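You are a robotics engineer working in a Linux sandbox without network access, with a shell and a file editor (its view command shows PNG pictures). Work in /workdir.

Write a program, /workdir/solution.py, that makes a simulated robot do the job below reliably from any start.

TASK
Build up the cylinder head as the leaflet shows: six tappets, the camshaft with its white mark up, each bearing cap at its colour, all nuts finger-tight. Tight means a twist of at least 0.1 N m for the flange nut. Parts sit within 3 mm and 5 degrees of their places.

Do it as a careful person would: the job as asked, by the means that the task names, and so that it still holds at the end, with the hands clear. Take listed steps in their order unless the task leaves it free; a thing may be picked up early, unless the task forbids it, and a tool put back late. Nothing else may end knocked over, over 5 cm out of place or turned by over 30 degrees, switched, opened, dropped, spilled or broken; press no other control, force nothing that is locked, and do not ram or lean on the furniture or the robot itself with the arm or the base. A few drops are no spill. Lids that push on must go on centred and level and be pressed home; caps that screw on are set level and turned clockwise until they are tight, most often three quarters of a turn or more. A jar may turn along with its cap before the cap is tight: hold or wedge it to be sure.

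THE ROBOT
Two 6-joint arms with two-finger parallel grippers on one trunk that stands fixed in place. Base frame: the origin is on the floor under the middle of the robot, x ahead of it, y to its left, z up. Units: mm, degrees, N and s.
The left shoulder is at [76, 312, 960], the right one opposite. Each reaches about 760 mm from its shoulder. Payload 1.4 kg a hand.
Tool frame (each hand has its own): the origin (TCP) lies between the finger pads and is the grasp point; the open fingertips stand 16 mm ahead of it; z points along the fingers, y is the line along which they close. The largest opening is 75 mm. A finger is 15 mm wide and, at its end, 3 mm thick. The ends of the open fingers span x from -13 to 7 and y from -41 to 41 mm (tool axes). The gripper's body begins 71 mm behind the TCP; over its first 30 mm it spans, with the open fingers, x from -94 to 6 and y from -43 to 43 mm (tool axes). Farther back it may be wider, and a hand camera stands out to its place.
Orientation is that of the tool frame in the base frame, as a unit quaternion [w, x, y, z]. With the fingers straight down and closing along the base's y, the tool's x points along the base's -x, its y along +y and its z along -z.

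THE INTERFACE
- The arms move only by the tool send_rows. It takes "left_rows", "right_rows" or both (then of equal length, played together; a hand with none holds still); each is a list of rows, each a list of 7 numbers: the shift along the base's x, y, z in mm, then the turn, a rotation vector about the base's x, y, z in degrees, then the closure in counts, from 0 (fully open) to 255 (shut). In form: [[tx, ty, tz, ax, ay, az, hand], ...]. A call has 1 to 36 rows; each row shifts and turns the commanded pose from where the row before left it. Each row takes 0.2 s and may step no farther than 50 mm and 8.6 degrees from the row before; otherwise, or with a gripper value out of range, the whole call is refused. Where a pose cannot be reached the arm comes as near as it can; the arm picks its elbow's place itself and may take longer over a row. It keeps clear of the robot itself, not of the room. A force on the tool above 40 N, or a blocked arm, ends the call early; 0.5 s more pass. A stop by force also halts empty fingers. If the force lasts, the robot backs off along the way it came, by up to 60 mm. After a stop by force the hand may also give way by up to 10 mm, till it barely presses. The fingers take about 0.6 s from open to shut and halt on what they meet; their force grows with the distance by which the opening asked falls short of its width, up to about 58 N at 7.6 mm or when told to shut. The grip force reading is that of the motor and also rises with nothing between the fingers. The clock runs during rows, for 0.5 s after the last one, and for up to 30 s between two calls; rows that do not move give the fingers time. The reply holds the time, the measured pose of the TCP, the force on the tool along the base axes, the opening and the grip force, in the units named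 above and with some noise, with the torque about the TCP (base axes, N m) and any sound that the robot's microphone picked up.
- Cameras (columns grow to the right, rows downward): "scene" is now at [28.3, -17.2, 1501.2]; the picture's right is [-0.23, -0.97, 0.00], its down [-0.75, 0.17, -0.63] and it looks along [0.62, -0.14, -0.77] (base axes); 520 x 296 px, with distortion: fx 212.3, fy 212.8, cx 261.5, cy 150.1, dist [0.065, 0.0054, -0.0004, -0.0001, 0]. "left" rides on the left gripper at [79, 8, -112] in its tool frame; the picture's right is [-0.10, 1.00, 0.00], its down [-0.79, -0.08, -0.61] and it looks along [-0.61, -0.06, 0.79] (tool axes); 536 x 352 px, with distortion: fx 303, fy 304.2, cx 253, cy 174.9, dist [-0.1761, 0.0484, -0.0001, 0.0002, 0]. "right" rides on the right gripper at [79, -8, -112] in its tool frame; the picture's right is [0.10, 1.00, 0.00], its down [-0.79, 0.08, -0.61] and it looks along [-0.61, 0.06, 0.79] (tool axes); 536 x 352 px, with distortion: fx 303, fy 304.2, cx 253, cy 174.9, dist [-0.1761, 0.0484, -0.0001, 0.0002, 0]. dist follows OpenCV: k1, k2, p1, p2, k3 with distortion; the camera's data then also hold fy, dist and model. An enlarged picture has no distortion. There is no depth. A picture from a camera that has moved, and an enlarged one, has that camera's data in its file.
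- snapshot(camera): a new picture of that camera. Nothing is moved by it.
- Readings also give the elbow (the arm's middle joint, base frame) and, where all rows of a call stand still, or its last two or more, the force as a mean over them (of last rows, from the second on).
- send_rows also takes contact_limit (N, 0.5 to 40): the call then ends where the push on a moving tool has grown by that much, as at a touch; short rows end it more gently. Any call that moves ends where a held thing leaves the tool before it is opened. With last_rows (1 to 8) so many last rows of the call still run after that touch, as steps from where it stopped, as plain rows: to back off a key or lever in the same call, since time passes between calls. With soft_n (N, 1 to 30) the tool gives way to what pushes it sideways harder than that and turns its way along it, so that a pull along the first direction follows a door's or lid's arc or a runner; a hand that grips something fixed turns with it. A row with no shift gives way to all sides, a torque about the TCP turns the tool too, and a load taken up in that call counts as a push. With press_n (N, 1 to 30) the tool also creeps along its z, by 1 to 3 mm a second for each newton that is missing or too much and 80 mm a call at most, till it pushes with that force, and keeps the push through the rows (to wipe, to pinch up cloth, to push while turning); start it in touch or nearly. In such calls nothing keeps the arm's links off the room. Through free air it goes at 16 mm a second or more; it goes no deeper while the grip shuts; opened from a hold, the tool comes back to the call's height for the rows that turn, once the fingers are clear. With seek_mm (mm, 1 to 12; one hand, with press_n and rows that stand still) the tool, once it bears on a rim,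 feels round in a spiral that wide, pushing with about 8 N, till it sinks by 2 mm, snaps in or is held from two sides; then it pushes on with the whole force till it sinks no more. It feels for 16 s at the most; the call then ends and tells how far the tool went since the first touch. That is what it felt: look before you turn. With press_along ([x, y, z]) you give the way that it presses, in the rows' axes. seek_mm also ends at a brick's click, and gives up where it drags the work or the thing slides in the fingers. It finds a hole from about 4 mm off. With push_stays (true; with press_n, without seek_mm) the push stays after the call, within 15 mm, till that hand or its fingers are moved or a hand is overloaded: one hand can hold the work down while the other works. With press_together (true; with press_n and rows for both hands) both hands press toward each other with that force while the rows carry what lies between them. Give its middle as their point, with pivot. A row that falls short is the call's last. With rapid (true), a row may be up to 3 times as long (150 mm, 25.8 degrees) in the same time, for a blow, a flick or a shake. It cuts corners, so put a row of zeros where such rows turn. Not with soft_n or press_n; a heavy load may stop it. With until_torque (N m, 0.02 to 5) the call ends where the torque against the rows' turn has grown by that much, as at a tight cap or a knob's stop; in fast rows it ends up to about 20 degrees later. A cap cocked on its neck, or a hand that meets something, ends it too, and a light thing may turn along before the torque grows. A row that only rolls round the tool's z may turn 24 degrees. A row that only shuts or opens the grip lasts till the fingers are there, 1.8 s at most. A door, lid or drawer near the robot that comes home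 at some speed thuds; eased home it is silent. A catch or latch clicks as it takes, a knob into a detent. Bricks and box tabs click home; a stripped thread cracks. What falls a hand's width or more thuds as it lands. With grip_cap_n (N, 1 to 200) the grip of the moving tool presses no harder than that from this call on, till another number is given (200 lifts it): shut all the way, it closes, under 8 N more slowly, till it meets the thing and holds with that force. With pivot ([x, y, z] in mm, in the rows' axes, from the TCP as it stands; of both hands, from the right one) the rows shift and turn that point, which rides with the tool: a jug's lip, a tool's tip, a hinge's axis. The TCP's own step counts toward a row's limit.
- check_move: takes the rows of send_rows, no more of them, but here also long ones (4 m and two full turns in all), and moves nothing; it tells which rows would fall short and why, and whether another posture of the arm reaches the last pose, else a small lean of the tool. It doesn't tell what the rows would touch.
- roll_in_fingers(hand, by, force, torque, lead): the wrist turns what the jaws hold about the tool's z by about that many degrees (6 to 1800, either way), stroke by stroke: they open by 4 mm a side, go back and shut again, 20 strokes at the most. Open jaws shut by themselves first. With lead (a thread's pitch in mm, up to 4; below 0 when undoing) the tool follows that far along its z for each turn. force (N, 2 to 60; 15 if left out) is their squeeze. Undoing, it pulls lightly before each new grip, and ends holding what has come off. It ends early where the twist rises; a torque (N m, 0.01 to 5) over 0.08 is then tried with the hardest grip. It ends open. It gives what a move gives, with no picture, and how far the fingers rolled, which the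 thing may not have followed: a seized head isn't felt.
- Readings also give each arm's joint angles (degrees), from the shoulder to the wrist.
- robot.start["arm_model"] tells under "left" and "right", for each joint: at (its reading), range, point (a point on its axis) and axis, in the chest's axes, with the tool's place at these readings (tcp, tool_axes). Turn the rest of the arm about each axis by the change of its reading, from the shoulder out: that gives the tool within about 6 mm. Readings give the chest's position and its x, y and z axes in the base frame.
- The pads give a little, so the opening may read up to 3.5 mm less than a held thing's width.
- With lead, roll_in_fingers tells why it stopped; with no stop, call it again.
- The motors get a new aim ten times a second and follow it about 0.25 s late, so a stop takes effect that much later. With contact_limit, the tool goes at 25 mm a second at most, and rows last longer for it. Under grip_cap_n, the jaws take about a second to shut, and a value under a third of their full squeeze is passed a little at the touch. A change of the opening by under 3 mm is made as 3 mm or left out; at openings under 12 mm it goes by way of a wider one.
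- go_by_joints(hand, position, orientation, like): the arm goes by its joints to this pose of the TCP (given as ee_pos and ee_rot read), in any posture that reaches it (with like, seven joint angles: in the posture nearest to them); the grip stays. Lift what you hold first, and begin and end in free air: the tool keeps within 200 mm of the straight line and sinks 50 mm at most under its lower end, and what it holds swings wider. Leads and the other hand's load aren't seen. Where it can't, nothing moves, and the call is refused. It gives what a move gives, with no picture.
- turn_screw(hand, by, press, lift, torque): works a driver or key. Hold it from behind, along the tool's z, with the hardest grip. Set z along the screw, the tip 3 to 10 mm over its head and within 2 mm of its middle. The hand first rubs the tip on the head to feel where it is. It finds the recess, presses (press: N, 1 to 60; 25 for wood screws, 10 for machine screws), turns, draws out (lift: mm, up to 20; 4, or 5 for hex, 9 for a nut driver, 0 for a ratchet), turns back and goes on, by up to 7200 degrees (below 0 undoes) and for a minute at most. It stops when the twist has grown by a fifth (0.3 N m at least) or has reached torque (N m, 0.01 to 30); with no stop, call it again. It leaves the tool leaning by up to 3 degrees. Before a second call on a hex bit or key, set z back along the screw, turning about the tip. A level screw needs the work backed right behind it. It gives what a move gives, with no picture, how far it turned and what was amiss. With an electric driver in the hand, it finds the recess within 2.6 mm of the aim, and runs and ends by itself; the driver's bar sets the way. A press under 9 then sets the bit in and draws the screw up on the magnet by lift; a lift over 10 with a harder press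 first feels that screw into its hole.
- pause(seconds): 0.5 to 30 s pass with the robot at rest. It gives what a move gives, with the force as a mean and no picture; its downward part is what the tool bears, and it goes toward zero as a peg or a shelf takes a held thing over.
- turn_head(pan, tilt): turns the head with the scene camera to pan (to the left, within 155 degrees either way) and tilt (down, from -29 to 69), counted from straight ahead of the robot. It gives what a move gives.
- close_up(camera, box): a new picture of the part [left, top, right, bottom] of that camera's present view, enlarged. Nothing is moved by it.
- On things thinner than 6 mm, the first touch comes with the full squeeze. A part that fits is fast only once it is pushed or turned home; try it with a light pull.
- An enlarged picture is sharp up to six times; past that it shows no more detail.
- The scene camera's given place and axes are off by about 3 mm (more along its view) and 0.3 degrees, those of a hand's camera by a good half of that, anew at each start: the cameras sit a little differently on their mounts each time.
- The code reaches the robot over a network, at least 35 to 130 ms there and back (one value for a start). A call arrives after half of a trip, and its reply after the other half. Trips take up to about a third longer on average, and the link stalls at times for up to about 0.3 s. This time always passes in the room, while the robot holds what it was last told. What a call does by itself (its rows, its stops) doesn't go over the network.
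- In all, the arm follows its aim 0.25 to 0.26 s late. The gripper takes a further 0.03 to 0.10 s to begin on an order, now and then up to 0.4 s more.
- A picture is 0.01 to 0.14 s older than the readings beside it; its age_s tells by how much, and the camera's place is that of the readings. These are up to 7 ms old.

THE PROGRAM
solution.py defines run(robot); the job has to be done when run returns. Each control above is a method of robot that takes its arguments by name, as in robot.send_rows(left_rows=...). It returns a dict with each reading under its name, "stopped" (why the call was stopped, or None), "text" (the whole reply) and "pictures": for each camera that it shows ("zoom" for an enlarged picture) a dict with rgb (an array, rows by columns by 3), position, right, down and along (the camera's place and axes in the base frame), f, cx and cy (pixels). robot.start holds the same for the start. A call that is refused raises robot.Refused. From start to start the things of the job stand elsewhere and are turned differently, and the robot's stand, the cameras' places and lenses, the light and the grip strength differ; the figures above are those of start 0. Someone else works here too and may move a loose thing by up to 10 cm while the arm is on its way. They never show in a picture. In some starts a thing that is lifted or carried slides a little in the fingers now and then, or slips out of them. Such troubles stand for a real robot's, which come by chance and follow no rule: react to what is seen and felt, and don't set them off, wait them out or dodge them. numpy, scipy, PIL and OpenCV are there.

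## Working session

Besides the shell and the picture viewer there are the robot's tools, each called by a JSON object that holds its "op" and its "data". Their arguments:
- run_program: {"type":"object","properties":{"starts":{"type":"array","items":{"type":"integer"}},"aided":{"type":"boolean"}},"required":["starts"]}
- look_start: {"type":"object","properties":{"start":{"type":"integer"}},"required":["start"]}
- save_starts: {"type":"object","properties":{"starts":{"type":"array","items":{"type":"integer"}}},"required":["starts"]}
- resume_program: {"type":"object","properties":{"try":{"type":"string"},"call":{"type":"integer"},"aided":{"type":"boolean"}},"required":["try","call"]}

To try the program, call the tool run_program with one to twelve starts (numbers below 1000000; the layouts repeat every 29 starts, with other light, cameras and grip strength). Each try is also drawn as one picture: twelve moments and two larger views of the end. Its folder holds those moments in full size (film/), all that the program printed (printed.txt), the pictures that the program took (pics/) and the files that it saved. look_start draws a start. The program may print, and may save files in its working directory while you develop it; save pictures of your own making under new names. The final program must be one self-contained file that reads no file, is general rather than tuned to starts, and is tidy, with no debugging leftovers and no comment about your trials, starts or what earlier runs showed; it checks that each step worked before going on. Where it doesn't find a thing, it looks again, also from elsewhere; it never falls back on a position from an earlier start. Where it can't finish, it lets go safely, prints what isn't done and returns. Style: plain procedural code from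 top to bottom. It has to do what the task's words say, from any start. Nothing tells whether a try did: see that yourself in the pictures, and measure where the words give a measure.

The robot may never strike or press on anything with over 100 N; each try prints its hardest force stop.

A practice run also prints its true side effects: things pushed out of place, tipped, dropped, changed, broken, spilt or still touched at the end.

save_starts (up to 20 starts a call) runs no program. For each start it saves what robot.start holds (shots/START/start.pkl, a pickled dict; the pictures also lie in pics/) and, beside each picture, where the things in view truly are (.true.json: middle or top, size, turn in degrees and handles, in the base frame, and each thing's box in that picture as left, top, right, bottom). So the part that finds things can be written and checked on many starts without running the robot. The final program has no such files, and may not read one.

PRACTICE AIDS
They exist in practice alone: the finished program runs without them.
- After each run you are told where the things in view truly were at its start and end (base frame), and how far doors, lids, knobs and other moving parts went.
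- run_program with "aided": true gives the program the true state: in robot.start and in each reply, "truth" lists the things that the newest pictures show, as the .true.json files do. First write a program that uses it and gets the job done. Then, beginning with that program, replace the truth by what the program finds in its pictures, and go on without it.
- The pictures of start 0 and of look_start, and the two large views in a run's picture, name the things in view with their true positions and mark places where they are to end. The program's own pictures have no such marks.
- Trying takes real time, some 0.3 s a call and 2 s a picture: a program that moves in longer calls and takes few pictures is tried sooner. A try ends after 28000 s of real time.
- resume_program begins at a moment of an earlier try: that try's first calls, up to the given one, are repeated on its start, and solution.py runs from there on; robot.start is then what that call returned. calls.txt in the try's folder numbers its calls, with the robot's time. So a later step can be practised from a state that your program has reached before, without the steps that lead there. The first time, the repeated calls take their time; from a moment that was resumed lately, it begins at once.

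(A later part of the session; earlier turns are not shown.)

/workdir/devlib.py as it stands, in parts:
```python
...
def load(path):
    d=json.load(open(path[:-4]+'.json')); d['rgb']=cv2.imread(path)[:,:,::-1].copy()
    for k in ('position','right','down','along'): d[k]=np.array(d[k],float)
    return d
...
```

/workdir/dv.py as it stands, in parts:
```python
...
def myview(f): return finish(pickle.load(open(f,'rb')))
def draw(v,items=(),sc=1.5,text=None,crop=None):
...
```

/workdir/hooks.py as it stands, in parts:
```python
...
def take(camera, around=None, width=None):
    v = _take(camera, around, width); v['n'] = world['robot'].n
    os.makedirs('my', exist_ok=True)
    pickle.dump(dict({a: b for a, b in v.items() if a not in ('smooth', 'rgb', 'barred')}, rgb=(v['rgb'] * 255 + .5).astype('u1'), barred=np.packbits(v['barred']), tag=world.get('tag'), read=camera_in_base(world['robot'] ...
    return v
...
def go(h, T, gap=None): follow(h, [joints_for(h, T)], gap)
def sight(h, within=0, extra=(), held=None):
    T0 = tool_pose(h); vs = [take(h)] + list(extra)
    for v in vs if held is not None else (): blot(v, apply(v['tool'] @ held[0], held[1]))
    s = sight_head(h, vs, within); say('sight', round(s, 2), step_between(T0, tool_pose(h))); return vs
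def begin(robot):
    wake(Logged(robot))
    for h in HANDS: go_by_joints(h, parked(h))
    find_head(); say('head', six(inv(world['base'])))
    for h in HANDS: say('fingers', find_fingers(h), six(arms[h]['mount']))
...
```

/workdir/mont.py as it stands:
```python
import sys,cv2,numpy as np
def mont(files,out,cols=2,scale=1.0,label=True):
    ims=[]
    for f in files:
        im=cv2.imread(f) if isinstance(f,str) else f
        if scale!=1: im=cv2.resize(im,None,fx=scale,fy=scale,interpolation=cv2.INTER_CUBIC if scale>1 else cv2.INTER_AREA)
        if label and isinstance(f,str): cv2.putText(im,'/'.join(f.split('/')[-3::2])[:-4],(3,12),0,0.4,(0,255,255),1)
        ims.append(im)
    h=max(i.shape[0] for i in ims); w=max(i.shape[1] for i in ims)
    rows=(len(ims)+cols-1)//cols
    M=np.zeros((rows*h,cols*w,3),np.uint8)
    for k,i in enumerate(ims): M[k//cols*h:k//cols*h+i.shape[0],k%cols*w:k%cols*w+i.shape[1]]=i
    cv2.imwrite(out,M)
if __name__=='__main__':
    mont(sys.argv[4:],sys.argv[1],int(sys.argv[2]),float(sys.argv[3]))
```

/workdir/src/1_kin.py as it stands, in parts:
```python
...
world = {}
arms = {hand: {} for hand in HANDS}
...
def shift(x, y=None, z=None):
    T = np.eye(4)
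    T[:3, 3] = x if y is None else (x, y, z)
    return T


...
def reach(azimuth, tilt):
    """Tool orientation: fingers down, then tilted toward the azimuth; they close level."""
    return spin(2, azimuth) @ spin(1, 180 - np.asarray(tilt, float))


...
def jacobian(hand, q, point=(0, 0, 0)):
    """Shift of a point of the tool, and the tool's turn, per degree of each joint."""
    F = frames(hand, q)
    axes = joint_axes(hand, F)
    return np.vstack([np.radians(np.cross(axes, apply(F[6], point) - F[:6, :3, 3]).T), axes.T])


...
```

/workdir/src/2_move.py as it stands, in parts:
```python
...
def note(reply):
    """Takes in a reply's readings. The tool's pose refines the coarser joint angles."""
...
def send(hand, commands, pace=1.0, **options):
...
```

```bash
cd /workdir && cat src/3_see.py src/4_models.py src/5_survey.py
```

```text
# ---------------------------------------------------------------- pictures

def camera_in_base(picture):
    u, _, v = np.linalg.svd(np.stack([picture['right'], picture['down'], picture['along']], 1))
    T = shift(picture['position'])
    T[:3, :3] = u @ v
    return T


def pixels(view, points):
    """Image places of points given in the camera's frame."""
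    return points[..., :2] / np.maximum(points[..., 2:], 1) * view['f'] + view['centre']


def project(view, points):
    return pixels(view, apply(inv(view['pose']), points))


def blot(view, points):
    """Bars the part of a view that the hull of these points covers."""
    hull = cv2.convexHull(np.clip(project(view, points), -9000, 9000).astype(np.int32))
    cv2.fillConvexPoly(view['barred'], hull, 1)


def take(camera, around=None, width=None):
    """An enlarged view, `width` mm wide, round a point; the whole view if none is given."""
    lens = world['lenses'][camera]
    rows, columns = lens['rgb'].shape[:2]
    box = [0, 0, columns, rows]
    if around is not None:
        at = apply(inv(world['scene'] if camera == 'scene' else camera_pose(camera)), around)
        u, v = at[:2] / at[2] * np.polyval([lens['dist'][1], lens['dist'][0], 1], min(1, (at[:2] ** 2).sum() / at[2] ** 2))
        half = np.clip(width / 2 * lens['f'] / at[2], columns / 12, columns / 2) * np.array([1, rows / columns])
        middle = np.clip((lens['cx'] + lens['f'] * u, lens['cy'] + lens['f'] * v), half, (columns, rows) - half)
        box = [int(round(edge)) for edge in (*(middle - half), *(middle + half))]
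    picture = note(world['robot'].close_up(camera=camera, box=box))['pictures']['zoom']
    rgb = np.asarray(picture['rgb'], np.float32) / 255
    view = dict(camera=camera, f=picture['f'], centre=np.array([picture['cx'], picture['cy']]),
                rgb=rgb, smooth=cv2.GaussianBlur(np.sqrt(rgb), (0, 0), 0.7), barred=np.zeros(rgb.shape[:2], np.uint8))
    if camera == 'scene':
        view['pose'] = world['scene'] = world['base'] @ camera_in_base(picture)
        return view
    view.update(pose=camera_pose(camera), tool=tool_pose(camera), gap=arms[camera]['gap'])
    for side, (a, b) in itertools.product((-1, 1), zip(FINGER, FINGER[1:])):
        blot(view, apply(view['tool'], [(x, side * (view['gap'] / 2 + y), z) for z, back, front, thick in (a, b)
                                        for x in (back - 1, front + 1) for y in (-0.7, thick + 1)]))
    blot(view, apply(view['tool'], list(itertools.product((-80, 10), (-65, 65), (-54, -100)))))
    return view


# ---------------------------------------------------------------- fitting outlines
# A model is a function that gives, for an eye at some place in the thing's own frame,
# the points of the edges in sight and the direction of the edge at each.

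def segment(a, b, n):
    a, b = np.array(a, float), np.array(b, float)
    return np.c_[a + (np.arange(n)[:, None] + 0.7) / (n + 0.4) * (b - a), np.tile((b - a) / np.linalg.norm(b - a), (n, 1))]


def polyline(corners, spacing):
    return np.vstack([segment(a, b, max(1, round(np.linalg.norm(np.subtract(a, b)) / spacing)))
                      for a, b in zip(corners, corners[1:])])


def rectangle(a, b, spacing):
    """The rectangle with these opposite corners, square to an axis."""
    axis = np.flatnonzero(np.not_equal(a, b))[0]
    c, d = list(a), list(b)
    c[axis], d[axis] = b[axis], a[axis]
    return polyline([a, c, b, d, a], spacing)


def arc(centre, radius, n, middle=0, span=360):
    a = np.radians(middle + span * ((np.arange(n) + 0.5) / n - 0.5))
    return np.c_[centre + radius * np.c_[np.cos(a), np.sin(a), 0 * a], -np.sin(a), np.cos(a), 0 * a]


def bearing(eye, centre=(0, 0)):
    return np.degrees(np.arctan2(eye[1] - centre[1], eye[0] - centre[0]))


def flanks(centre, radius, low, high, eye, n):
    """The two outlines of an upright cylinder."""
    off = np.degrees(np.arccos(min(1, radius / np.hypot(*(eye[:2] - centre)))))
    feet = arc((*centre, 0), radius, 2, bearing(eye, centre), 4 * off)[:, :3]
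    return np.vstack([segment(foot + (0, 0, low), foot + (0, 0, high), n) for foot in feet])


def moved(T, edges):
    return np.c_[apply(T, edges[:, :3]), edges[:, 3:] @ T[:3, :3].T]


def in_sight(edges, eye, boxes):
    """Leaves out the points that lie behind boxes, each given by two opposite corners."""
    boxes, points = np.array(boxes, float), edges[:, None, :3]
    ray = eye - points
    ray = np.where(np.abs(ray) < 1e-6, 1e-6, ray) / np.linalg.norm(ray, axis=2, keepdims=True)
    a = (np.minimum(boxes[:, :3], boxes[:, 3:]) + 0.3 - points) / ray
    b = (np.maximum(boxes[:, :3], boxes[:, 3:]) - 0.3 - points) / ray
    enter, leave = np.minimum(a, b).max(2), np.maximum(a, b).min(2)
    return edges[~((leave > np.maximum(enter, 0) + 0.5) & (leave > 2.5)).any(1)]


def outline_in(view, model, T):
    """A model's points that a view shows, with their image places and edge normals."""
    to_camera = inv(view['pose']) @ T
    edges = model(inv(to_camera)[:3, 3])
    seen = moved(to_camera, edges)
    uv = pixels(view, seen[:, :3])
    along = pixels(view, seen[:, :3] + 0.1 * seen[:, 3:]) - uv
    length = np.linalg.norm(along, axis=1)
    size = np.array(view['barred'].shape[::-1])
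    ok = (seen[:, 2] > 20) & (uv > 4).all(1) & (uv < size - 5).all(1) & (length * seen[:, 2] > 0.025 * view['f'])
    ok[ok] = view['barred'][uv[ok, 1].astype(int), uv[ok, 0].astype(int)] == 0
    return edges[ok, :3], uv[ok], along[ok, ::-1] * (-1, 1) / length[ok, None]


def sample(image, uv):
    uv = uv.astype(np.float32)
    return cv2.remap(image, uv[..., 0], uv[..., 1], cv2.INTER_LINEAR, borderMode=cv2.BORDER_REPLICATE)


def edges_near(view, uv, normal, reach_px):
    """The four strongest edges across each point: their offsets and how much each counts."""
    offsets = np.arange(-reach_px - 1, reach_px + 1.01, 0.5)
    across = uv[:, None] + offsets[:, None] * normal[:, None]
    profile = sum(sample(view['smooth'], across + k * normal[:, None, ::-1] * (1, -1)) for k in (-1.5, 0, 1.5)) / 3
    slope = np.linalg.norm(profile[:, 2:] - profile[:, :-2], axis=2)
    a, b, c = slope[:, :-2], slope[:, 1:-1], slope[:, 2:]
    strength = np.where((b >= c) & (b > a) & (b > 0.01), b, 0)
    offsets = offsets[2:-2] + 0.25 * (a - c) / np.minimum(a - 2 * b + c, -1e-9)
    best = np.argsort(-strength, 1)[:, :4]
    strength = np.take_along_axis(strength, best, 1)
    return (np.where(strength > 0, np.take_along_axis(offsets, best, 1), 0),
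            strength / (strength + 0.03) * np.sqrt(strength / (strength[:, :1] + 1e-9)))


def fit(views, model, start, doubt, T=None, blurs=(3, 1.7, 1), edge_error=0.0):
    """Draws a model onto the edges in the views, from pose T, held to `start` by `doubt`.

    Returns the pose, its covariance and the share of the outline that lies on edges."""
    T = start if T is None else T
    prior, information, support = inv(doubt), inv(doubt), 0.0
    for blur in blurs:
        found = []
        for view in views:
            points, uv, normal = outline_in(view, model, T)
            if len(points) > 3:
                offsets, worth = edges_near(view, uv, normal, int(2 * blur + 1.5))
                found.append((view, points, normal, (uv * normal).sum(1)[:, None] + offsets, worth))
        if not found:
            return T, doubt, 0.0
        for _ in range(4):
            information, pull, weights = prior, -prior @ six(inv(start) @ T), []
            for view, points, normal, targets, worth in found:
                to_camera = inv(view['pose']) @ T
                seen = apply(to_camera, points)
                misses = targets - (pixels(view, seen) * normal).sum(1)[:, None]
                votes = worth * np.exp(-0.5 * (misses / blur) ** 2)
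                miss, weight = misses[np.arange(len(votes)), votes.argmax(1)], votes.max(1)
                slope = np.c_[normal, -(normal * seen[:, :2]).sum(1) / seen[:, 2]] * view['f'] / seen[:, 2:] @ to_camera[:3, :3]
                J = np.c_[slope, np.radians(np.cross(points, slope))]
                sure = weight / (blur ** 2 + (edge_error * view['f'] / seen[:, 2]) ** 2)
                information = information + J.T * sure @ J
                pull = pull + J.T @ (sure * miss)
                weights.append(weight)
            T = T @ pose(np.linalg.solve(information, pull))
        support = np.concatenate(weights).mean()
    return T, inv(information), support


def likely_places(view, model, T, within, count):
    """Slides a model's outline over a view by up to `within` mm; the best poses."""
    points, uv, normal = outline_in(view, model, T)
    if len(points) < 8:
        return []
    scale = view['f'] / np.median(apply(inv(view['pose']) @ T, points)[:, 2])
    stride = max(1.5, within * scale / 22)
    soft = cv2.GaussianBlur(view['smooth'], (0, 0), 0.7 * stride)
    grid = np.arange(-within * scale, within * scale + stride, stride)
    slides = np.stack(np.meshgrid(grid, grid), -1).reshape(-1, 2)
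    thin = slice(None, None, len(points) // 200 + 1)
    at, across = uv[thin, None] + slides, stride * normal[thin, None]
    slope = np.linalg.norm(sample(soft, at + across) - sample(soft, at - across), axis=2)
    score = (slope / (slope + 0.05)).mean(0).reshape(len(grid), -1)
    peaks = np.flatnonzero(score == cv2.dilate(score, np.ones((3, 3))))
    peaks = peaks[np.argsort(-score.flat[peaks])[:count]]
    return [shift(view['pose'][:3, :2] @ slides[k] / scale) @ T for k in peaks]


def find(views, model, start, doubt, within, variants=(np.eye(4),), count=3, blurs=(4, 2.5, 1.5, 1)):
    """Like fit, but searches first; `variants` are other attitudes to try."""
    tries = [T for variant in variants for T in likely_places(views[0], model, start @ variant, within, count)]
    fits = [fit(views, model, start, doubt, T, blurs) for T in tries]
    return max(fits, key=lambda result: result[2], default=(start, doubt, 0.0))


def spread(*deviations):
    return np.diag(np.array(deviations, float) ** 2)


# ---------------------------------------------------------------- the things' shapes

BEARINGS = {'red': 80, 'yellow': 0, 'blue': -80}
BORES = (100, 60, 20, -20, -60, -100)
STUD_X, STUD_TOP, POST_TOP = 24, 57.25, 25.9
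# Sections of a finger: z, back x, front x, thickness.
FINGER = ((15, -5, 6.5, 3), (1, -16.5, 7, 5), (-18, -30, 7, 8.5), (-50, -53, 8, 23), (-70, -72, 8, 26))


def head_model(eye):
    edges, boxes = [], [(-50, -127, -62, 50, 127, -1.5)]
    for y in BEARINGS.values():
        edges += [rectangle((-52.64, y - 9.05, 4.87), (-46, y + 9.05, 4.87), 3),
                  rectangle((-33.33, y - 6.92, 9.27), (-33.33, y + 6.92, 23.43), 2.5)]
        boxes.append((-15, y - 6, 0, 15, y + 6, 16))
        for s in (-1, 1):
            stud = (s * STUD_X, y)
            edges += [flanks(stud, 3.89, world.get('stack', {}).get(stud, 28), 55, eye, 8),
                      arc((*stud, STUD_TOP), 2.85, 6, bearing(eye, stud) + 180, 160),
                      rectangle((s * 15.2, y - 8.93, POST_TOP), (s * 33, y + 8.93, POST_TOP), 4.3)]
            edges += [segment((s * x, y + side, 2), (s * x, y + side, 25), 4) for x in (15.2, 32.9) for side in (-8.55, 8.55)]
            boxes += [(s * 15, y - 8.8, 0, s * 33, y + 8.8, POST_TOP), (s * STUD_X - 3, y - 3, 0, s * STUD_X + 3, y + 3, 56)]
        port = [arc((0, 9.22 * s, 0), 13, 6, 90 * s, 175) for s in (-1, 1)]
        port += [segment((13 * s, -9.22 * s, 0), (13 * s, 9.22 * s, 0), 5) for s in (-1, 1)]
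        port = moved(shift(-55.74, y, -40.1) @ spin(1, 90), np.vstack(port))
        port[:, 0] += 3.45 * ((np.cross(port[:, 3:], (1, 0, 0)) * (eye - port[:, :3])).sum(1) < 0)
        edges.append(port)
    for y in BORES:
        near, steep = bearing(eye, (0, y)), eye[2] > np.hypot(eye[0], eye[1] - y)
        edges += [arc((0, y, 0), 13.18, 16, near + 180, 180),
                  arc((0, y, 0), 13.18, 12, near, 160) if steep else arc((0, y, 1), 14.2, 10, near, 90)]
    plate = rectangle((-69.74, -159.56, -82.3), (69.74, 159.56, -82.3), 13)
    plate[:, 2] -= 5.7 * ((np.cross(plate[:, 3:], (0, 0, 1)) * (eye - plate[:, :3])).sum(1) > 0)
    for s in (-1, 1):
        edges += [arc((57.9 * s, y, -81.3), 7.81, 10) for y in (-147.8, 147.8)]
        edges += [segment((50.64 * s, y, -60), (50.64 * s, y, -12), 6) for y in (-127.74, 127.74)]
        edges += [segment((-44, 127.9 * s, z), (44, 127.9 * s, z), 10) for z in (0, -62.7)]
        edges.append(rectangle((45.34 * s, -127.9, 4.53), (53.83 * s, 127.9, 4.53), 11))
        boxes.append((45.4 * s, -127.9, -4, 53.7 * s, 127.9, 4.3))
    return in_sight(np.vstack(edges + [plate]), eye, boxes + world.get('fitted', []))


def fingers_model(eye):
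    """The outline of the wide open fingers, in the tool's frame."""
    lines = (((6.37, 2.83, 14), (7, 8.26, -18), 14), ((7, 11.42, -23), (7, 20.64, -45), 8), ((6.37, 2.83, 14.93), (6.37, 0, 14.93), 3),
             ((6.37, 0, 14.93), (-5, 0, 14.93), 6), ((-7.5, 0.1, 12), (-16.5, -0.05, 1), 8))
    return np.vstack([segment(*((x, s * (OPEN / 2 + y), z) for x, y, z in (a, b)), n) for a, b, n in lines for s in (-1, 1)])


def tappet_model(eye):
    near = bearing(eye)
    return np.vstack([arc((0, 0, 23), 13, 24, near, 170), arc((0, 0, 24), 12.2, 20, near + 180, 160),
                      arc((0, 0, 0.6), 12.8, 16, near, 150), flanks((0, 0), 13, 2, 22, eye, 8)])


def nut_model(eye):
    near = bearing(eye)
    edges = [arc((0, 0, 11), 6.3, 24), arc((0, 0, 11), 4.3, 20), arc((0, 0, 0), 8.5, 20, near, 170)]
    for k in range(6):
        if abs(wrap(60 * k + 30 - near)) < 115:
            edges.append(moved(spin(2, 60 * k + 30), segment((7.5, 0, 3), (7.5, 0, 10), 5)))
        if abs(wrap(60 * k - near)) < 75:
            edges.append(moved(spin(2, 60 * k), segment((6.5, -3.75, 2.5), (6.5, 3.75, 2.5), 4)))
    return np.vstack(edges)


def cap_model(eye):
    """A bearing cap, its length along x."""
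    edges = [rectangle((-15, -6, 18), (15, 6, 18), 1.5)]
    for s in (-1, 1):
        edges += [polyline([(15 * s, -9, 18), (33 * s, -9, 18), (33 * s, 9, 18), (15 * s, 9, 18)], 2.5), arc((24 * s, 0, 18), 4.4, 16),
                  polyline([(15 * s, -9, 0), (33 * s, -9, 0), (33 * s, 9, 0), (15 * s, 9, 0)], 3),
                  moved(shift(0, 6 * s, 0) @ spin(0, 90), arc((0, 0, 0), 11.5, 10, 90, 170))]
        edges += [segment((33 * s, y, 0), (33 * s, y, 18), 5) for y in (-9, 9)]
    return in_sight(np.vstack(edges), eye, [(-33, -9, 0, -15, 9, 18), (15, -9, 0, 33, 9, 18), (-15, -6, 0, 15, 6, 18)])


# ---------------------------------------------------------------- finding the things

def paint(rgb, colour):
    """How plainly pixels show a mark's colour, from 0 to 1."""
    r, g, b = np.moveaxis(np.log(rgb + 0.03), -1, 0)
    lead = {'red': r - g - 0.35, 'yellow': np.minimum(g - b - 0.5, 0.8 - r + g), 'blue': b - r - 0.15}[colour]
    return np.clip(lead / 0.4, 0, 1)


def head_guesses(view):
    """Poses at which the head's six colour marks would match the view."""
    grid = np.stack(np.meshgrid(np.arange(330, 800, 2.5), np.arange(-330, 330, 2.5), [826.0], indexing='ij'), -1)[:, :, 0]
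    guesses = []
    for yaw in (0, -5, 5, -10, 10):
        score = np.mean([np.sqrt(paint(sample(view['rgb'], project(view, grid + apply(spin(2, yaw), (x, y, z)))), colour))
                         for colour, y in BEARINGS.items() for x, z in ((-33.3, 16.2), (-49.2, 4.7))], 0)
        score = cv2.GaussianBlur(score, (0, 0), 1.5)
        guesses.append((score.max(), shift(grid.reshape(-1, 3)[score.argmax()]) @ spin(2, yaw)))
    return [T for score, T in sorted(guesses, key=lambda guess: -guess[0])[:2]]


def wake(robot):
    world.update(robot=robot, base=np.eye(4), lenses=dict(robot.start['pictures']), fitted=[])
    for hand, arm in arms.items():
        arm.update(errors=ERROR_MEAN.copy(), doubt=np.diag(ERROR_SPREAD ** 2), load=0.0, asked=OPEN,
                   lead=np.array([-FRICTION, FRICTION]),
                   mount=inv(read_pose(robot.start, hand)) @ camera_in_base(robot.start['pictures'][hand]))
    note(robot.start)
    for arm in arms.values():
        arm['aim'] = arm['q']


def parked(hand):
    return inverse(hand, shift(230, 500 * HANDS[hand], 1020) @ reach(0, 0))


def find_head():
    """Finds the head with the scene camera and makes its frame the world's."""
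    note(world['robot'].turn_head(pan=0, tilt=57))
    take('scene')
    for guess in head_guesses(take('scene', (540, 0, 830), 900)):
        T, _, support = find([take('scene', guess[:3, 3] - (0, 0, 20), 400)], head_model, guess, spread(10, 10, 6, 0.3, 0.3, 4), 12)
        if support > 0.45:
            world['base'] = inv(T)
            world['scene'] = inv(T) @ world['scene']
            return
    raise Trouble('the cylinder head is not in sight')


def find_fingers(hand):
    """Sets the hand camera's mount by where the open fingers show in its picture."""
    view = take(hand, apply(tool_pose(hand), (5, 0, 5)), 130)
    view['barred'][:] = 0
    T, _, support = find([view], fingers_model, view['tool'], spread(2.5, 2.5, 2.5, 0.1, 0.1, 0.1), 6)
    if support > 0.5:
        arms[hand]['mount'] = inv(T) @ view['tool'] @ arms[hand]['mount']
    return support > 0.5


def sight_head(hand, views, within=0):
    """Refines an arm's errors from views of the head, all taken where the arm now stands."""
    arm = arms[hand]
    camera = camera_pose(hand)
    J = np.array([six(camera @ inv(camera_pose(hand, arm['errors'] + d))) for d in 0.01 * np.eye(30)]).T / 0.01
    doubt = J @ arm['doubt'] @ J.T
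    if within:
        rolls = [camera @ spin(2, a) @ inv(camera) for a in ((0, -3, 3, -6, 6) if within > 20 else (0,))]
        T, left, support = find(views, head_model, np.eye(4), doubt, within, rolls)
    else:
        T, left, support = fit(views, head_model, np.eye(4), doubt, blurs=(5, 3, 1.7, 1), edge_error=0.6)
    if support < 0.4:
        return support
    gain, truly = arm['doubt'] @ J.T @ inv(doubt), inv(T) @ camera
    for _ in range(3):
        arm['errors'] = arm['errors'] + gain @ six(camera_pose(hand) @ inv(truly))
    arm['doubt'] = arm['doubt'] - gain @ (doubt - left) @ gain.T
    for view in views:
        view.update(pose=camera_pose(hand), tool=tool_pose(hand))
    return support
```

```bash
cd /workdir && cat hooks.py exp_c.py mk.sh py dv.py
```

```text
# ======== development hooks
import os, pickle, time
np.set_printoptions(precision=2, suppress=True, linewidth=200)
class Logged:
    def __init__(s, r): s.r = r; s.start = r.start; s.Refused = r.Refused; s.n = 0; s.last = r.start; s.f = open('log.txt', 'w'); s.t0 = time.time()
    def __getattr__(s, name):
        def call(**k):
            r = getattr(s.r, name)(**k); s.n += 1
            if 'left_ee_pos' in r: s.last = r
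            s.reply = r
            brief = {a: (len(b) if a.endswith('rows') and not a.startswith('last') else b) for a, b in k.items()}
            hs = [h for h in HANDS if h + '_rows' in k or k.get('hand') == h]
            extra = [l for l in r['text'].split('\n') if not l.startswith(('time', 'left', 'right', 'chest', 'head'))]
            print(s.n, name, brief, 't', r.get('time'), *[(r.get(h + '_ee_pos'), r.get(h + '_wrist_force'), r.get(h + '_torque'), r.get(h + '_finger_gap'), r.get(h + '_grip_force')) for h in hs], extra if name != 'close_up' else '', file=s.f, flush=True)
            return r
        return call
def say(*a):
    r = world['robot']; print('[%d]' % r.n, *a, file=r.f, flush=True); print('[%d]' % r.n, *a, file=open('say.txt', 'a'))
_take = take
def take(camera, around=None, width=None):
    v = _take(camera, around, width); v['n'] = world['robot'].n
    os.makedirs('my', exist_ok=True)
    pickle.dump(dict({a: b for a, b in v.items() if a not in ('smooth', 'rgb', 'barred')}, rgb=(v['rgb'] * 255 + .5).astype('u1'), barred=np.packbits(v['barred']), tag=world.get('tag'), read=camera_in_base(world['robot'].reply['pictures']['zoom']), q=arms.get(camera, {}).get('q'), fitted=list(world.get('fitted', []))), open('my/%04d.pkl' % v['n'], 'wb'))
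    return v
def truth(name):
    return [t for t in world['robot'].last['truth'] if name in t['name']]
def go(h, T, gap=None): follow(h, [joints_for(h, T)], gap)
def sight(h, within=0, extra=(), held=None):
    T0 = tool_pose(h); vs = [take(h)] + list(extra)
    for v in vs if held is not None else (): blot(v, apply(v['tool'] @ held[0], held[1]))
    s = sight_head(h, vs, within); say('sight', round(s, 2), step_between(T0, tool_pose(h))); return vs
def begin(robot):
    wake(Logged(robot))
    for h in HANDS: go_by_joints(h, parked(h))
    find_head(); say('head', six(inv(world['base'])))
    for h in HANDS: say('fingers', find_fingers(h), six(arms[h]['mount']))
def torques(h):
    r = world['robot'].last; return jacobian(h, arms[h]['q']).T @ np.r_[np.array(r[h + '_wrist_force']) / 1000 * 180 / np.pi, r[h + '_torque']]
def run(robot):
    begin(robot); h = 'left'; r = world['robot']; arm = arms[h]
    take('scene'); taps = [apply(world['base'], t['centre']) for t in truth('tappet')]
    world['tag'] = 'head'; data = []
    for p, az, tilt, w in (((-70, 70, 110), -25, 15, 45), ((-40, 60, 90), -60, 15, 10), ((-24, 80, 90), -20, 25, 6)):
        go(h, shift(p) @ reach(az, tilt), 30); sight(h, w)
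    G = shift(-24, 80, 58) @ reach(-20, 25) @ shift(0, 0, -2); line(h, G); say('settle', settle(h, G, 1.2), arm['lead']); set_fingers(h, 0, 58); q0 = arm['q']
    for j in range(6):
        for a in (3, -3):
            c = q0 + np.eye(6)[j] * a * (1.5 if j > 2 else 1); send(h, [(c, 0)] * 4); data.append((c, arm['q'], np.r_[arm['force'], r.last['left_torque']]))
    send(h, [(q0, 0)] * 3); pickle.dump(data, open('stiff.pkl', 'wb')); set_fingers(h, 30); line(h, shift(0, 0, 60) @ G)
    taps.sort(key=lambda p: abs(p[0] + 90)); hull = np.vstack([arc((0, 0, z), 14, 12)[:, :3] for z in (0, 24)])
    for p, y, az, tilt, off in zip(taps, (100, 20, -60), (-60, -65, -70), (15, 20, 25), (0, 0, 0)):
        world['tag'] = 'tappet'; P = shift(p[0], p[1], TABLE); grasp = shift(0, 0, 27) @ reach(0, tilt); G = P @ spin(2, -20) @ grasp
        go(h, shift(0, 0, 150) @ G, 55); line(h, shift(0, 0, 35) @ G)
        v = take(h, P[:3, 3] + (0, 0, 12), 90); T, cov, s = find([v], tappet_model, P, spread(5, 5, 1.5, .1, .1, .1), 10); say('part', six(inv(P) @ T), s)
        G = shift(T[:3, 3]) @ spin(2, -20) @ grasp; line(h, G); say('settle', settle(h, G, 1.5))
        v = take(h, T[:3, 3] + (0, 0, 12), 70); T2, cov, s = find([v], tappet_model, T, spread(2, 2, 2, .1, .1, .1), 3); say('part', six(inv(T) @ T2), s)
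        say('gap', set_fingers(h, 0, 40)); held = inv(tool_pose(h)) @ T2; line(h, shift(0, 0, 50) @ G); world['tag'] = 'held'
        v = take(h, apply(tool_pose(h) @ held, (0, 0, 12)), 70); T3, cov, s = find([v], tappet_model, tool_pose(h) @ held, spread(2, 2, 2, .3, .3, .1), 3); say('held', six(inv(tool_pose(h) @ held) @ T3), s, (inv(tool_pose(h)) @ T3)[:3, 3])
        held = inv(tool_pose(h)) @ T3; line(h, shift(0, 0, 170) @ G)
        B = shift(off, y, 0) @ spin(2, az + 20) @ inv(held); tip = held[:3, 3]
        go(h, shift(0, 0, 80) @ B); line(h, shift(0, 0, 25) @ B); world['tag'] = 'hover'
        sight(h, 0, [take(h, (0, y, 12), 110)], (held, hull))
        for attempt in range(3):
            line(h, shift(0, 0, 6) @ B, free=not attempt); follow(h, [arm['q']])
            sight(h, 0, [take(h, (0, y, 12), 80)], (held, hull))
            say('settle', settle(h, B, .6, tip, 5, (1, 1, 5, 3, 3, 20))); say('before', six(tool_pose(h) @ held))
            for beyond in (2, 5, 6):
                z = (tool_pose(h) @ held)[2, 3]; J = jacobian(h, arm['q'], tip); extra = {2: 0, 5: .5, 6: 1.3}[beyond]
                follow(h, [arm['q'] + np.eye(6)[1] * ((z + 2) / -J[2, 1] * (beyond == 2) + extra + .06)], free=False, rest=2); say('push', six(tool_pose(h) @ held), arm['force'], arm['aim'] - arm['q'])
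                if (tool_pose(h) @ held)[2, 3] < -5: break
            take(h, (0, y, 8), 70)
            if (tool_pose(h) @ held)[2, 3] < -3: break
        follow(h, [arm['q']], free=False); set_fingers(h, 33); take(h, (0, y, 8), 70); line(h, shift(0, 0, 70) @ tool_pose(h), free=False); take(h, (0, y, 0), 90)
    take('scene', (0, 0, 0), 300)
#!/bin/bash
# mk.sh [experiment.py]: builds lib.py (dev import) and solution.py
cd /workdir; cat src/[0-9]*.py > lib.py
if [ -n "$1" ]; then cat lib.py hooks.py $1 > solution.py; else cp lib.py solution.py; fi
python3 -c "import solution"
#!/bin/bash
# ./py script.py [args]: runs with /workdir on the path, output trimmed
cd /workdir; PYTHONPATH=$PYTHONPATH:/workdir python3 "$@" 2>&1 | cut -c1-260 | head -${N:-70}
import sys; sys.path.insert(0,'/workdir')
import lib; from lib import *
import json,pickle,glob
from mont import mont
np.set_printoptions(precision=2,suppress=True,linewidth=200)
def finish(v):
    v['rgb']=np.asarray(v['rgb'],'f4')/255; v['smooth']=cv2.GaussianBlur(np.sqrt(v['rgb']),(0,0),.7); H,W=v['rgb'].shape[:2]
    v['barred']=np.unpackbits(v['barred'])[:H*W].reshape(H,W) if 'barred' in v else np.zeros((H,W),'u1'); return v
def oldview(f):
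    j=json.load(open(f+'.json')); return finish(dict(camera='scene',f=j['f'],centre=np.array([j['cx'],j['cy']]),rgb=cv2.imread(f+'.png')[:,:,::-1],pose=camera_in_base(j)))
def myview(f): return finish(pickle.load(open(f,'rb')))
def draw(v,items=(),sc=1.5,text=None,crop=None):
    im=cv2.resize((v['rgb'][:,:,::-1]*255).astype('u1'),None,fx=sc,fy=sc,interpolation=cv2.INTER_CUBIC); pts=[]
    for k,(model,T) in enumerate(items):
        uv=outline_in(v,model,T)[1] if callable(model) else project(v,apply(T,model)); pts.append(uv)
        for u in uv: cv2.circle(im,tuple(np.clip((u+.5)*sc*16-8,-1e6,1e6).astype(int)),14,[(0,255,0),(255,0,255),(0,0,255),(255,255,0)][k%4],-1,cv2.LINE_AA,4)
    if crop: im=cv2.getRectSubPix(im,crop,tuple(((pts[0].max(0)+pts[0].min(0))/2*sc).astype(float)))
    if v['camera']!='scene': im=im[::-1,::-1].copy()
    if text is not None: cv2.putText(im,str(text),(4,16),0,.5,(0,255,255),1)
    return im
def truths(s):
    T={}
    for c in ['scene','left','right']:
        for t in json.load(open(f'/workdir/shots/{s%29}/pics/000_{c}.true.json'))['things']: T[(t['name'],tuple(t['centre']))]=t
    return list(T.values())
def bundle(items,make,g,doubt,stages=((2.5,1.5),(1.5,1),(1,),(1,),(1,)),reg=.05,fixed=()):
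    """items: list of [views,start,T]; make(g,item)->model. Refines the params g."""
    keys=[k for k in g if k not in fixed]
    for blurs in stages:
        N=np.eye(len(keys))*reg; rhs=np.zeros(len(keys)); sups=[]
        for it in items:
            model=make(g,it); it[2],cov,sup=fit(it[0],model,it[1],doubt,it[2],blurs); T=it[2]; sups.append(sup); A=[];B=[];b=[];blur=blurs[-1]
            for v in it[0]:
                M=inv(v['pose'])@T; eye=inv(M)[:3,3]; E=model(eye); pts,uv,n=outline_in(v,model,T)
                if len(pts)<4: continue
                idx=np.abs(E[None,:,:3]-pts[:,None]).sum(2).argmin(1); dP=[]
                for k in keys:
                    E2=make({**g,k:g[k]+1e-4},it)(eye); dP.append((E2[idx,:3]-pts)/1e-4 if len(E2)==len(E) else 0*pts)
                off,w=edges_near(v,uv,n,int(2*blur+1.5)); vo=w*np.exp(-.5*(off/blur)**2); r=off[np.arange(len(off)),vo.argmax(1)]; sw=np.sqrt(vo.max(1))[:,None]/blur
                seen=apply(M,pts); sl=np.c_[n,-(n*seen[:,:2]).sum(1)/seen[:,2]]*v['f']/seen[:,2:]@M[:3,:3]
                A.append(np.c_[sl,np.radians(np.cross(pts,sl))]*sw); B.append(np.einsum('kij,ij->ik',np.clip(dP,-50,50),sl)*sw); b.append(r*sw[:,0])
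            if not A: continue
            L=np.linalg.cholesky(inv(doubt)).T
            A=np.vstack(A+[L]);B=np.vstack(B+[np.zeros((6,len(keys)))]);b=np.concatenate(b+[-L@six(inv(it[1])@T)]); Q=np.linalg.qr(A)[0]; B=B-Q@(Q.T@B); N+=B.T@B; rhs+=B.T@b
        for k,x in zip(keys,np.linalg.solve(N,rhs)): g[k]+=x
    print({k:round(float(x),2) for k,x in g.items()},'support',np.round(sups,2))
    return g
```

```bash
cd /workdir && cat > tmp/a.py <<'E'
from dv import *
d=pickle.load(open('runs/011_start2/stiff.pkl','rb'))
for c,q,f in d:
    J=jacobian('left',q); tau=J.T@np.r_[f[:3]/1000*180/np.pi,f[3:]]
    print(c-q,q-d[0][1],tau,f)
ims=[]
for n in (53,59,63,75,79,91,94,96,123,133,149,152):
    try:
        v=myview(f'runs/011_start2/my/{n:04d}.pkl'); ims.append(draw(v,(),0.9,n))
    except Exception as e: print(n,e)
rows=[np.hstack(ims[i:i+3]) for i in range(0,12,3)]
cv2.imwrite('tmp/a.png',np.vstack(rows))
E
./py tmp/a.py; cat mont.py | head -20
```

```text
[ 2.08 -0.02 -0.01  0.11 -0.9  -0.08] [0. 0. 0. 0. 0. 0.] [-2.43 -0.37 -0.92 -0.48  0.33  0.02] [ 5.3   3.2   1.   -0.41  0.55 -0.01]
[-2.42 -0.01 -0.14  0.19  0.74  0.19] [-1.5  -0.01  0.13 -0.08 -1.63 -0.27] [ 2.94 -0.16 -0.27 -0.13 -0.26 -0.06] [-2.7  -6.1   0.4   0.82 -0.4   0.05]
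[ 0.16  2.86 -0.16  0.27  0.52  0.11] [-1.08  0.12  0.16 -0.16 -1.41 -0.18] [ 0.36 -3.04 -1.99 -0.1   0.06  0.03] [-0.8  -0.7   7.9   0.31  0.2   0.09]
[ 0.13 -2.64 -0.47  0.56  0.33  0.09] [-1.06 -0.38  0.46 -0.46 -1.23 -0.17] [ 0.38  1.14 -1.43 -1.52  0.09  0.12] [ 7.6  -5.7  -3.    0.48  0.3   0.18]
[ 0.06  0.82  1.26  1.89  0.12 -0.19] [-0.99 -0.85  1.73 -1.78 -1.01  0.11] [ 0.41 -2.74 -3.33 -1.29  0.21  0.1 ] [ 4.4  -4.1   6.7   0.58  0.29  0.22]
[ 0.08 -0.02 -2.99  0.14  0.11  0.2 ] [-1.01  0.   -0.01 -0.03 -1.01 -0.28] [ 0.69  2.67  3.31  1.4   0.01 -0.04] [-6.    1.5  -6.2   0.08 -0.51  0.04]
[ 0.01 -0.05 -0.03  4.42  0.11  0.23] [-0.94  0.03  0.02  0.19 -1.01 -0.31] [ 0.22 -0.53 -1.41 -1.02  0.12  0.  ] [ 3.2  -2.5   0.5   0.17 -0.14  0.05]
[-0.03 -0.04 -0.05 -4.22  0.    0.18] [-0.9   0.02  0.04 -0.17 -0.9  -0.26] [ 0.48 -0.57 -0.87 -0.19 -0.07  0.09] [ 1.4  -2.3   2.1   0.34  0.38  0.11]
[-0.25 -0.06 -0.02  0.11  3.63 -0.09] [-0.68  0.04  0.01  0.   -0.02  0.01] [ 0.11 -0.07 -0.38 -0.2  -0.33  0.02] [ 1.3  -0.7   0.3  -0.19  0.3  -0.12]
[-0.09 -0.01 -0.05  0.16 -4.28  0.02] [-0.83 -0.01  0.05 -0.05 -1.11 -0.1 ] [ 0.07 -0.11 -0.16 -0.15  0.48 -0.03] [-0.1  -0.6   0.    0.42 -0.36  0.19]
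[-0.21  0.01 -0.07  0.1  -0.77  2.59] [-0.71 -0.03  0.06  0.01 -0.12  1.83] [ 0.53 -0.62 -1.2  -0.81  0.18 -0.37] [ 2.2  -1.9   0.8   0.33 -0.29 -0.27]
[-0.21 -0.03 -0.08  0.24 -0.09 -3.  ] [-0.71  0.01  0.07 -0.13 -0.8  -1.58] [-0.   -0.25 -0.69 -0.51 -0.07  0.44] [ 1.3  -1.7   0.2  -0.11  0.03  0.38]
import sys,cv2,numpy as np
def mont(files,out,cols=2,scale=1.0,label=True):
    ims=[]
    for f in files:
        im=cv2.imread(f) if isinstance(f,str) else f
        if scale!=1: im=cv2.resize(im,None,fx=scale,fy=scale,interpolation=cv2.INTER_CUBIC if scale>1 else cv2.INTER_AREA)
        if label and isinstance(f,str): cv2.putText(im,'/'.join(f.split('/')[-3::2])[:-4],(3,12),0,0.4,(0,255,255),1)
        ims.append(im)
    h=max(i.shape[0] for i in ims); w=max(i.shape[1] for i in ims)
    rows=(len(ims)+cols-1)//cols
    M=np.zeros((rows*h,cols*w,3),np.uint8)
    for k,i in enumerate(ims): M[k//cols*h:k//cols*h+i.shape[0],k%cols*w:k%cols*w+i.shape[1]]=i
    cv2.imwrite(out,M)
if __name__=='__main__':
    mont(sys.argv[4:],sys.argv[1],int(sys.argv[2]),float(sys.argv[3]))
```

View /workdir/tmp/a.png

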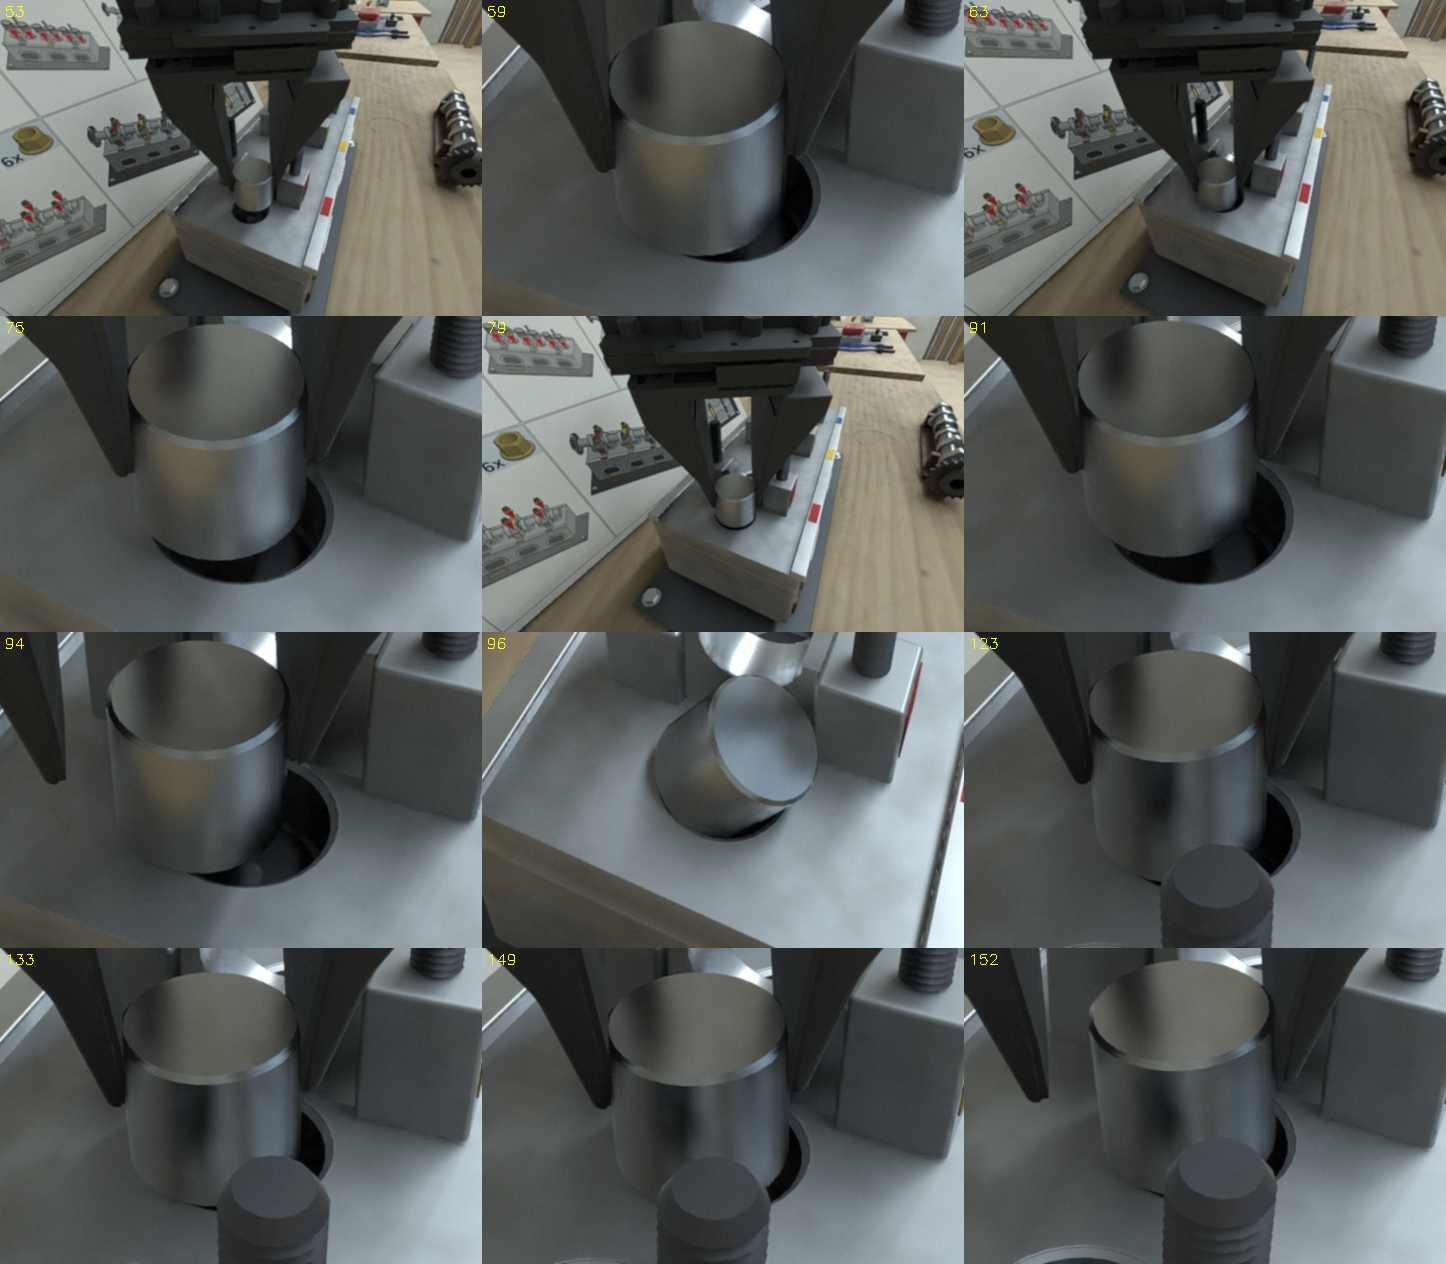

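```bash
cd /workdir
cat > exp_d.py <<'E'
def run(robot):
    begin(robot); h = 'left'; r = world['robot']; arm = arms[h]
    world['tag'] = 'head'; data = []
    for p, az, tilt, w in (((-70, 70, 110), -25, 15, 45), ((-40, 60, 90), -60, 15, 10), ((0, 100, 50), -60, 15, 6)):
        go(h, shift(p) @ reach(az, tilt), 30); sight(h, w)
    def rec(tag, pic=True):
        f = np.r_[arm['force'], r.last['left_torque']]; v = take(h, (0, 100, 0), 200) if pic else None
        data.append(dict(tag=tag, aim=arm['aim'], q=arm['q'], f=f, n=v['n'] if pic else None, t=r.last['time'], raw=r.last['left_joint angles'], errors=arm['errors'], mount=arm['mount'], base=world['base']))
        pickle.dump(data, open('id.pkl', 'wb'))
    q0 = arm['q']; send(h, [(q0, 30)] * 3); rec('zero')
    for j in range(6):
        for a in (.33, .66, 1, 1.3, 1.6, 2, 1, 0, -.5, -1, -1.3, -1.6, -2, -1, 0, .5, 1, 1.3, 0):
            c = q0 + np.eye(6)[j] * a * (.35, 1.1, .9, .8, .8, .7)[j]; send(h, [(c, 30)] * 4); rec('j%d' % j, a in (.66, 1.3, 2, 0, -1, -2))
    c = q0 - np.array([.6, 2, 1.5, 1.5, 1.5, 1.5]); send(h, [(c, 30)]); rec('creep', False)
    for s in (.5, .5, 1, 3, 10, 20): note(r.pause(seconds=s)); rec('creep', False)
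    for amp in (1.6, 1.6):
        cs = [q0 + np.array([.35, 1.1, .9, .8, .8, .7]) * amp * (1 - k / 12) * (-1) ** k for k in range(12) for _ in (0, 1)]
        send(h, [(c, 30) for c in cs + [q0] * 3]); rec('degauss')
E
./mk.sh exp_d.py
```

```text
(no output)
```

{"op": "run_program", "data": {"starts": [2]}}

```text
start 2: the program ran to its end; ended at 228 s after 201 calls; force stops 0; side effects: none; picture: runs/012_start2/film.png
truly, at the start (base frame, mm): bucket tappet middle [380.0, 216.0, 752.0], turned -10.0 degrees; bucket tappet middle [391.0, 313.0, 752.0], turned -40.0 degrees; bucket tappet middle [323.0, 373.0, 752.0], turned 35.0 degrees; bucket tappet middle [429.0, 257.0, 752.0], turned -99.0 degrees; bucket tappet middle [588.0, 260.0, 752.0], turned 17.0 degrees; bucket tappet middle [505.0, 313.0, 752.0], turned 106.0 degrees; camshaft middle [266.0, -230.0, 775.0], turned -97.0 degrees; red-marked bearing cap middle [459.0, -261.0, 749.0], turned -144.0 degrees; yellow-marked bearing cap middle [611.0, -363.0, 749.0], turned 130.0 degrees; blue-marked bearing cap middle [535.0, -219.0, 749.0], turned 164.0 degrees; flange nut middle [278.0, 191.0, 745.0], turned -119.0 degrees; flange nut middle [270.0, 261.0, 745.0], turned -46.0 degrees; flange nut middle [250.0, 357.0, 745.0], turned 82.0 degrees; flange nut middle [237.0, 129.0, 745.0], turned -69.0 degrees; flange nut middle [328.0, 210.0, 745.0], turned 6.0 degrees; flange nut middle [302.0, 312.0, 745.0], turned -121.0 degrees
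truly, at the end (base frame, mm): bucket tappet middle [380.0, 216.0, 752.0], turned -10.0 degrees; bucket tappet middle [391.0, 313.0, 752.0], turned -40.0 degrees; bucket tappet middle [323.0, 373.0, 752.0], turned 35.0 degrees; bucket tappet middle [429.0, 257.0, 752.0], turned -99.0 degrees; bucket tappet middle [588.0, 260.0, 752.0], turned 17.0 degrees; bucket tappet middle [505.0, 313.0, 752.0], turned 106.0 degrees; camshaft middle [266.0, -230.0, 775.0], turned -97.0 degrees; red-marked bearing cap middle [459.0, -261.0, 749.0], turned -144.0 degrees; yellow-marked bearing cap middle [611.0, -363.0, 749.0], turned 130.0 degrees; blue-marked bearing cap middle [535.0, -219.0, 749.0], turned 164.0 degrees; flange nut middle [278.0, 191.0, 745.0], turned -119.0 degrees; flange nut middle [270.0, 261.0, 745.0], turned -46.0 degrees; flange nut middle [250.0, 357.0, 745.0], turned 82.0 degrees; flange nut middle [237.0, 129.0, 745.0], turned -69.0 degrees; flange nut middle [328.0, 210.0, 745.0], turned 6.0 degrees; flange nut middle [302.0, 312.0, 745.0], turned -121.0 degrees
```

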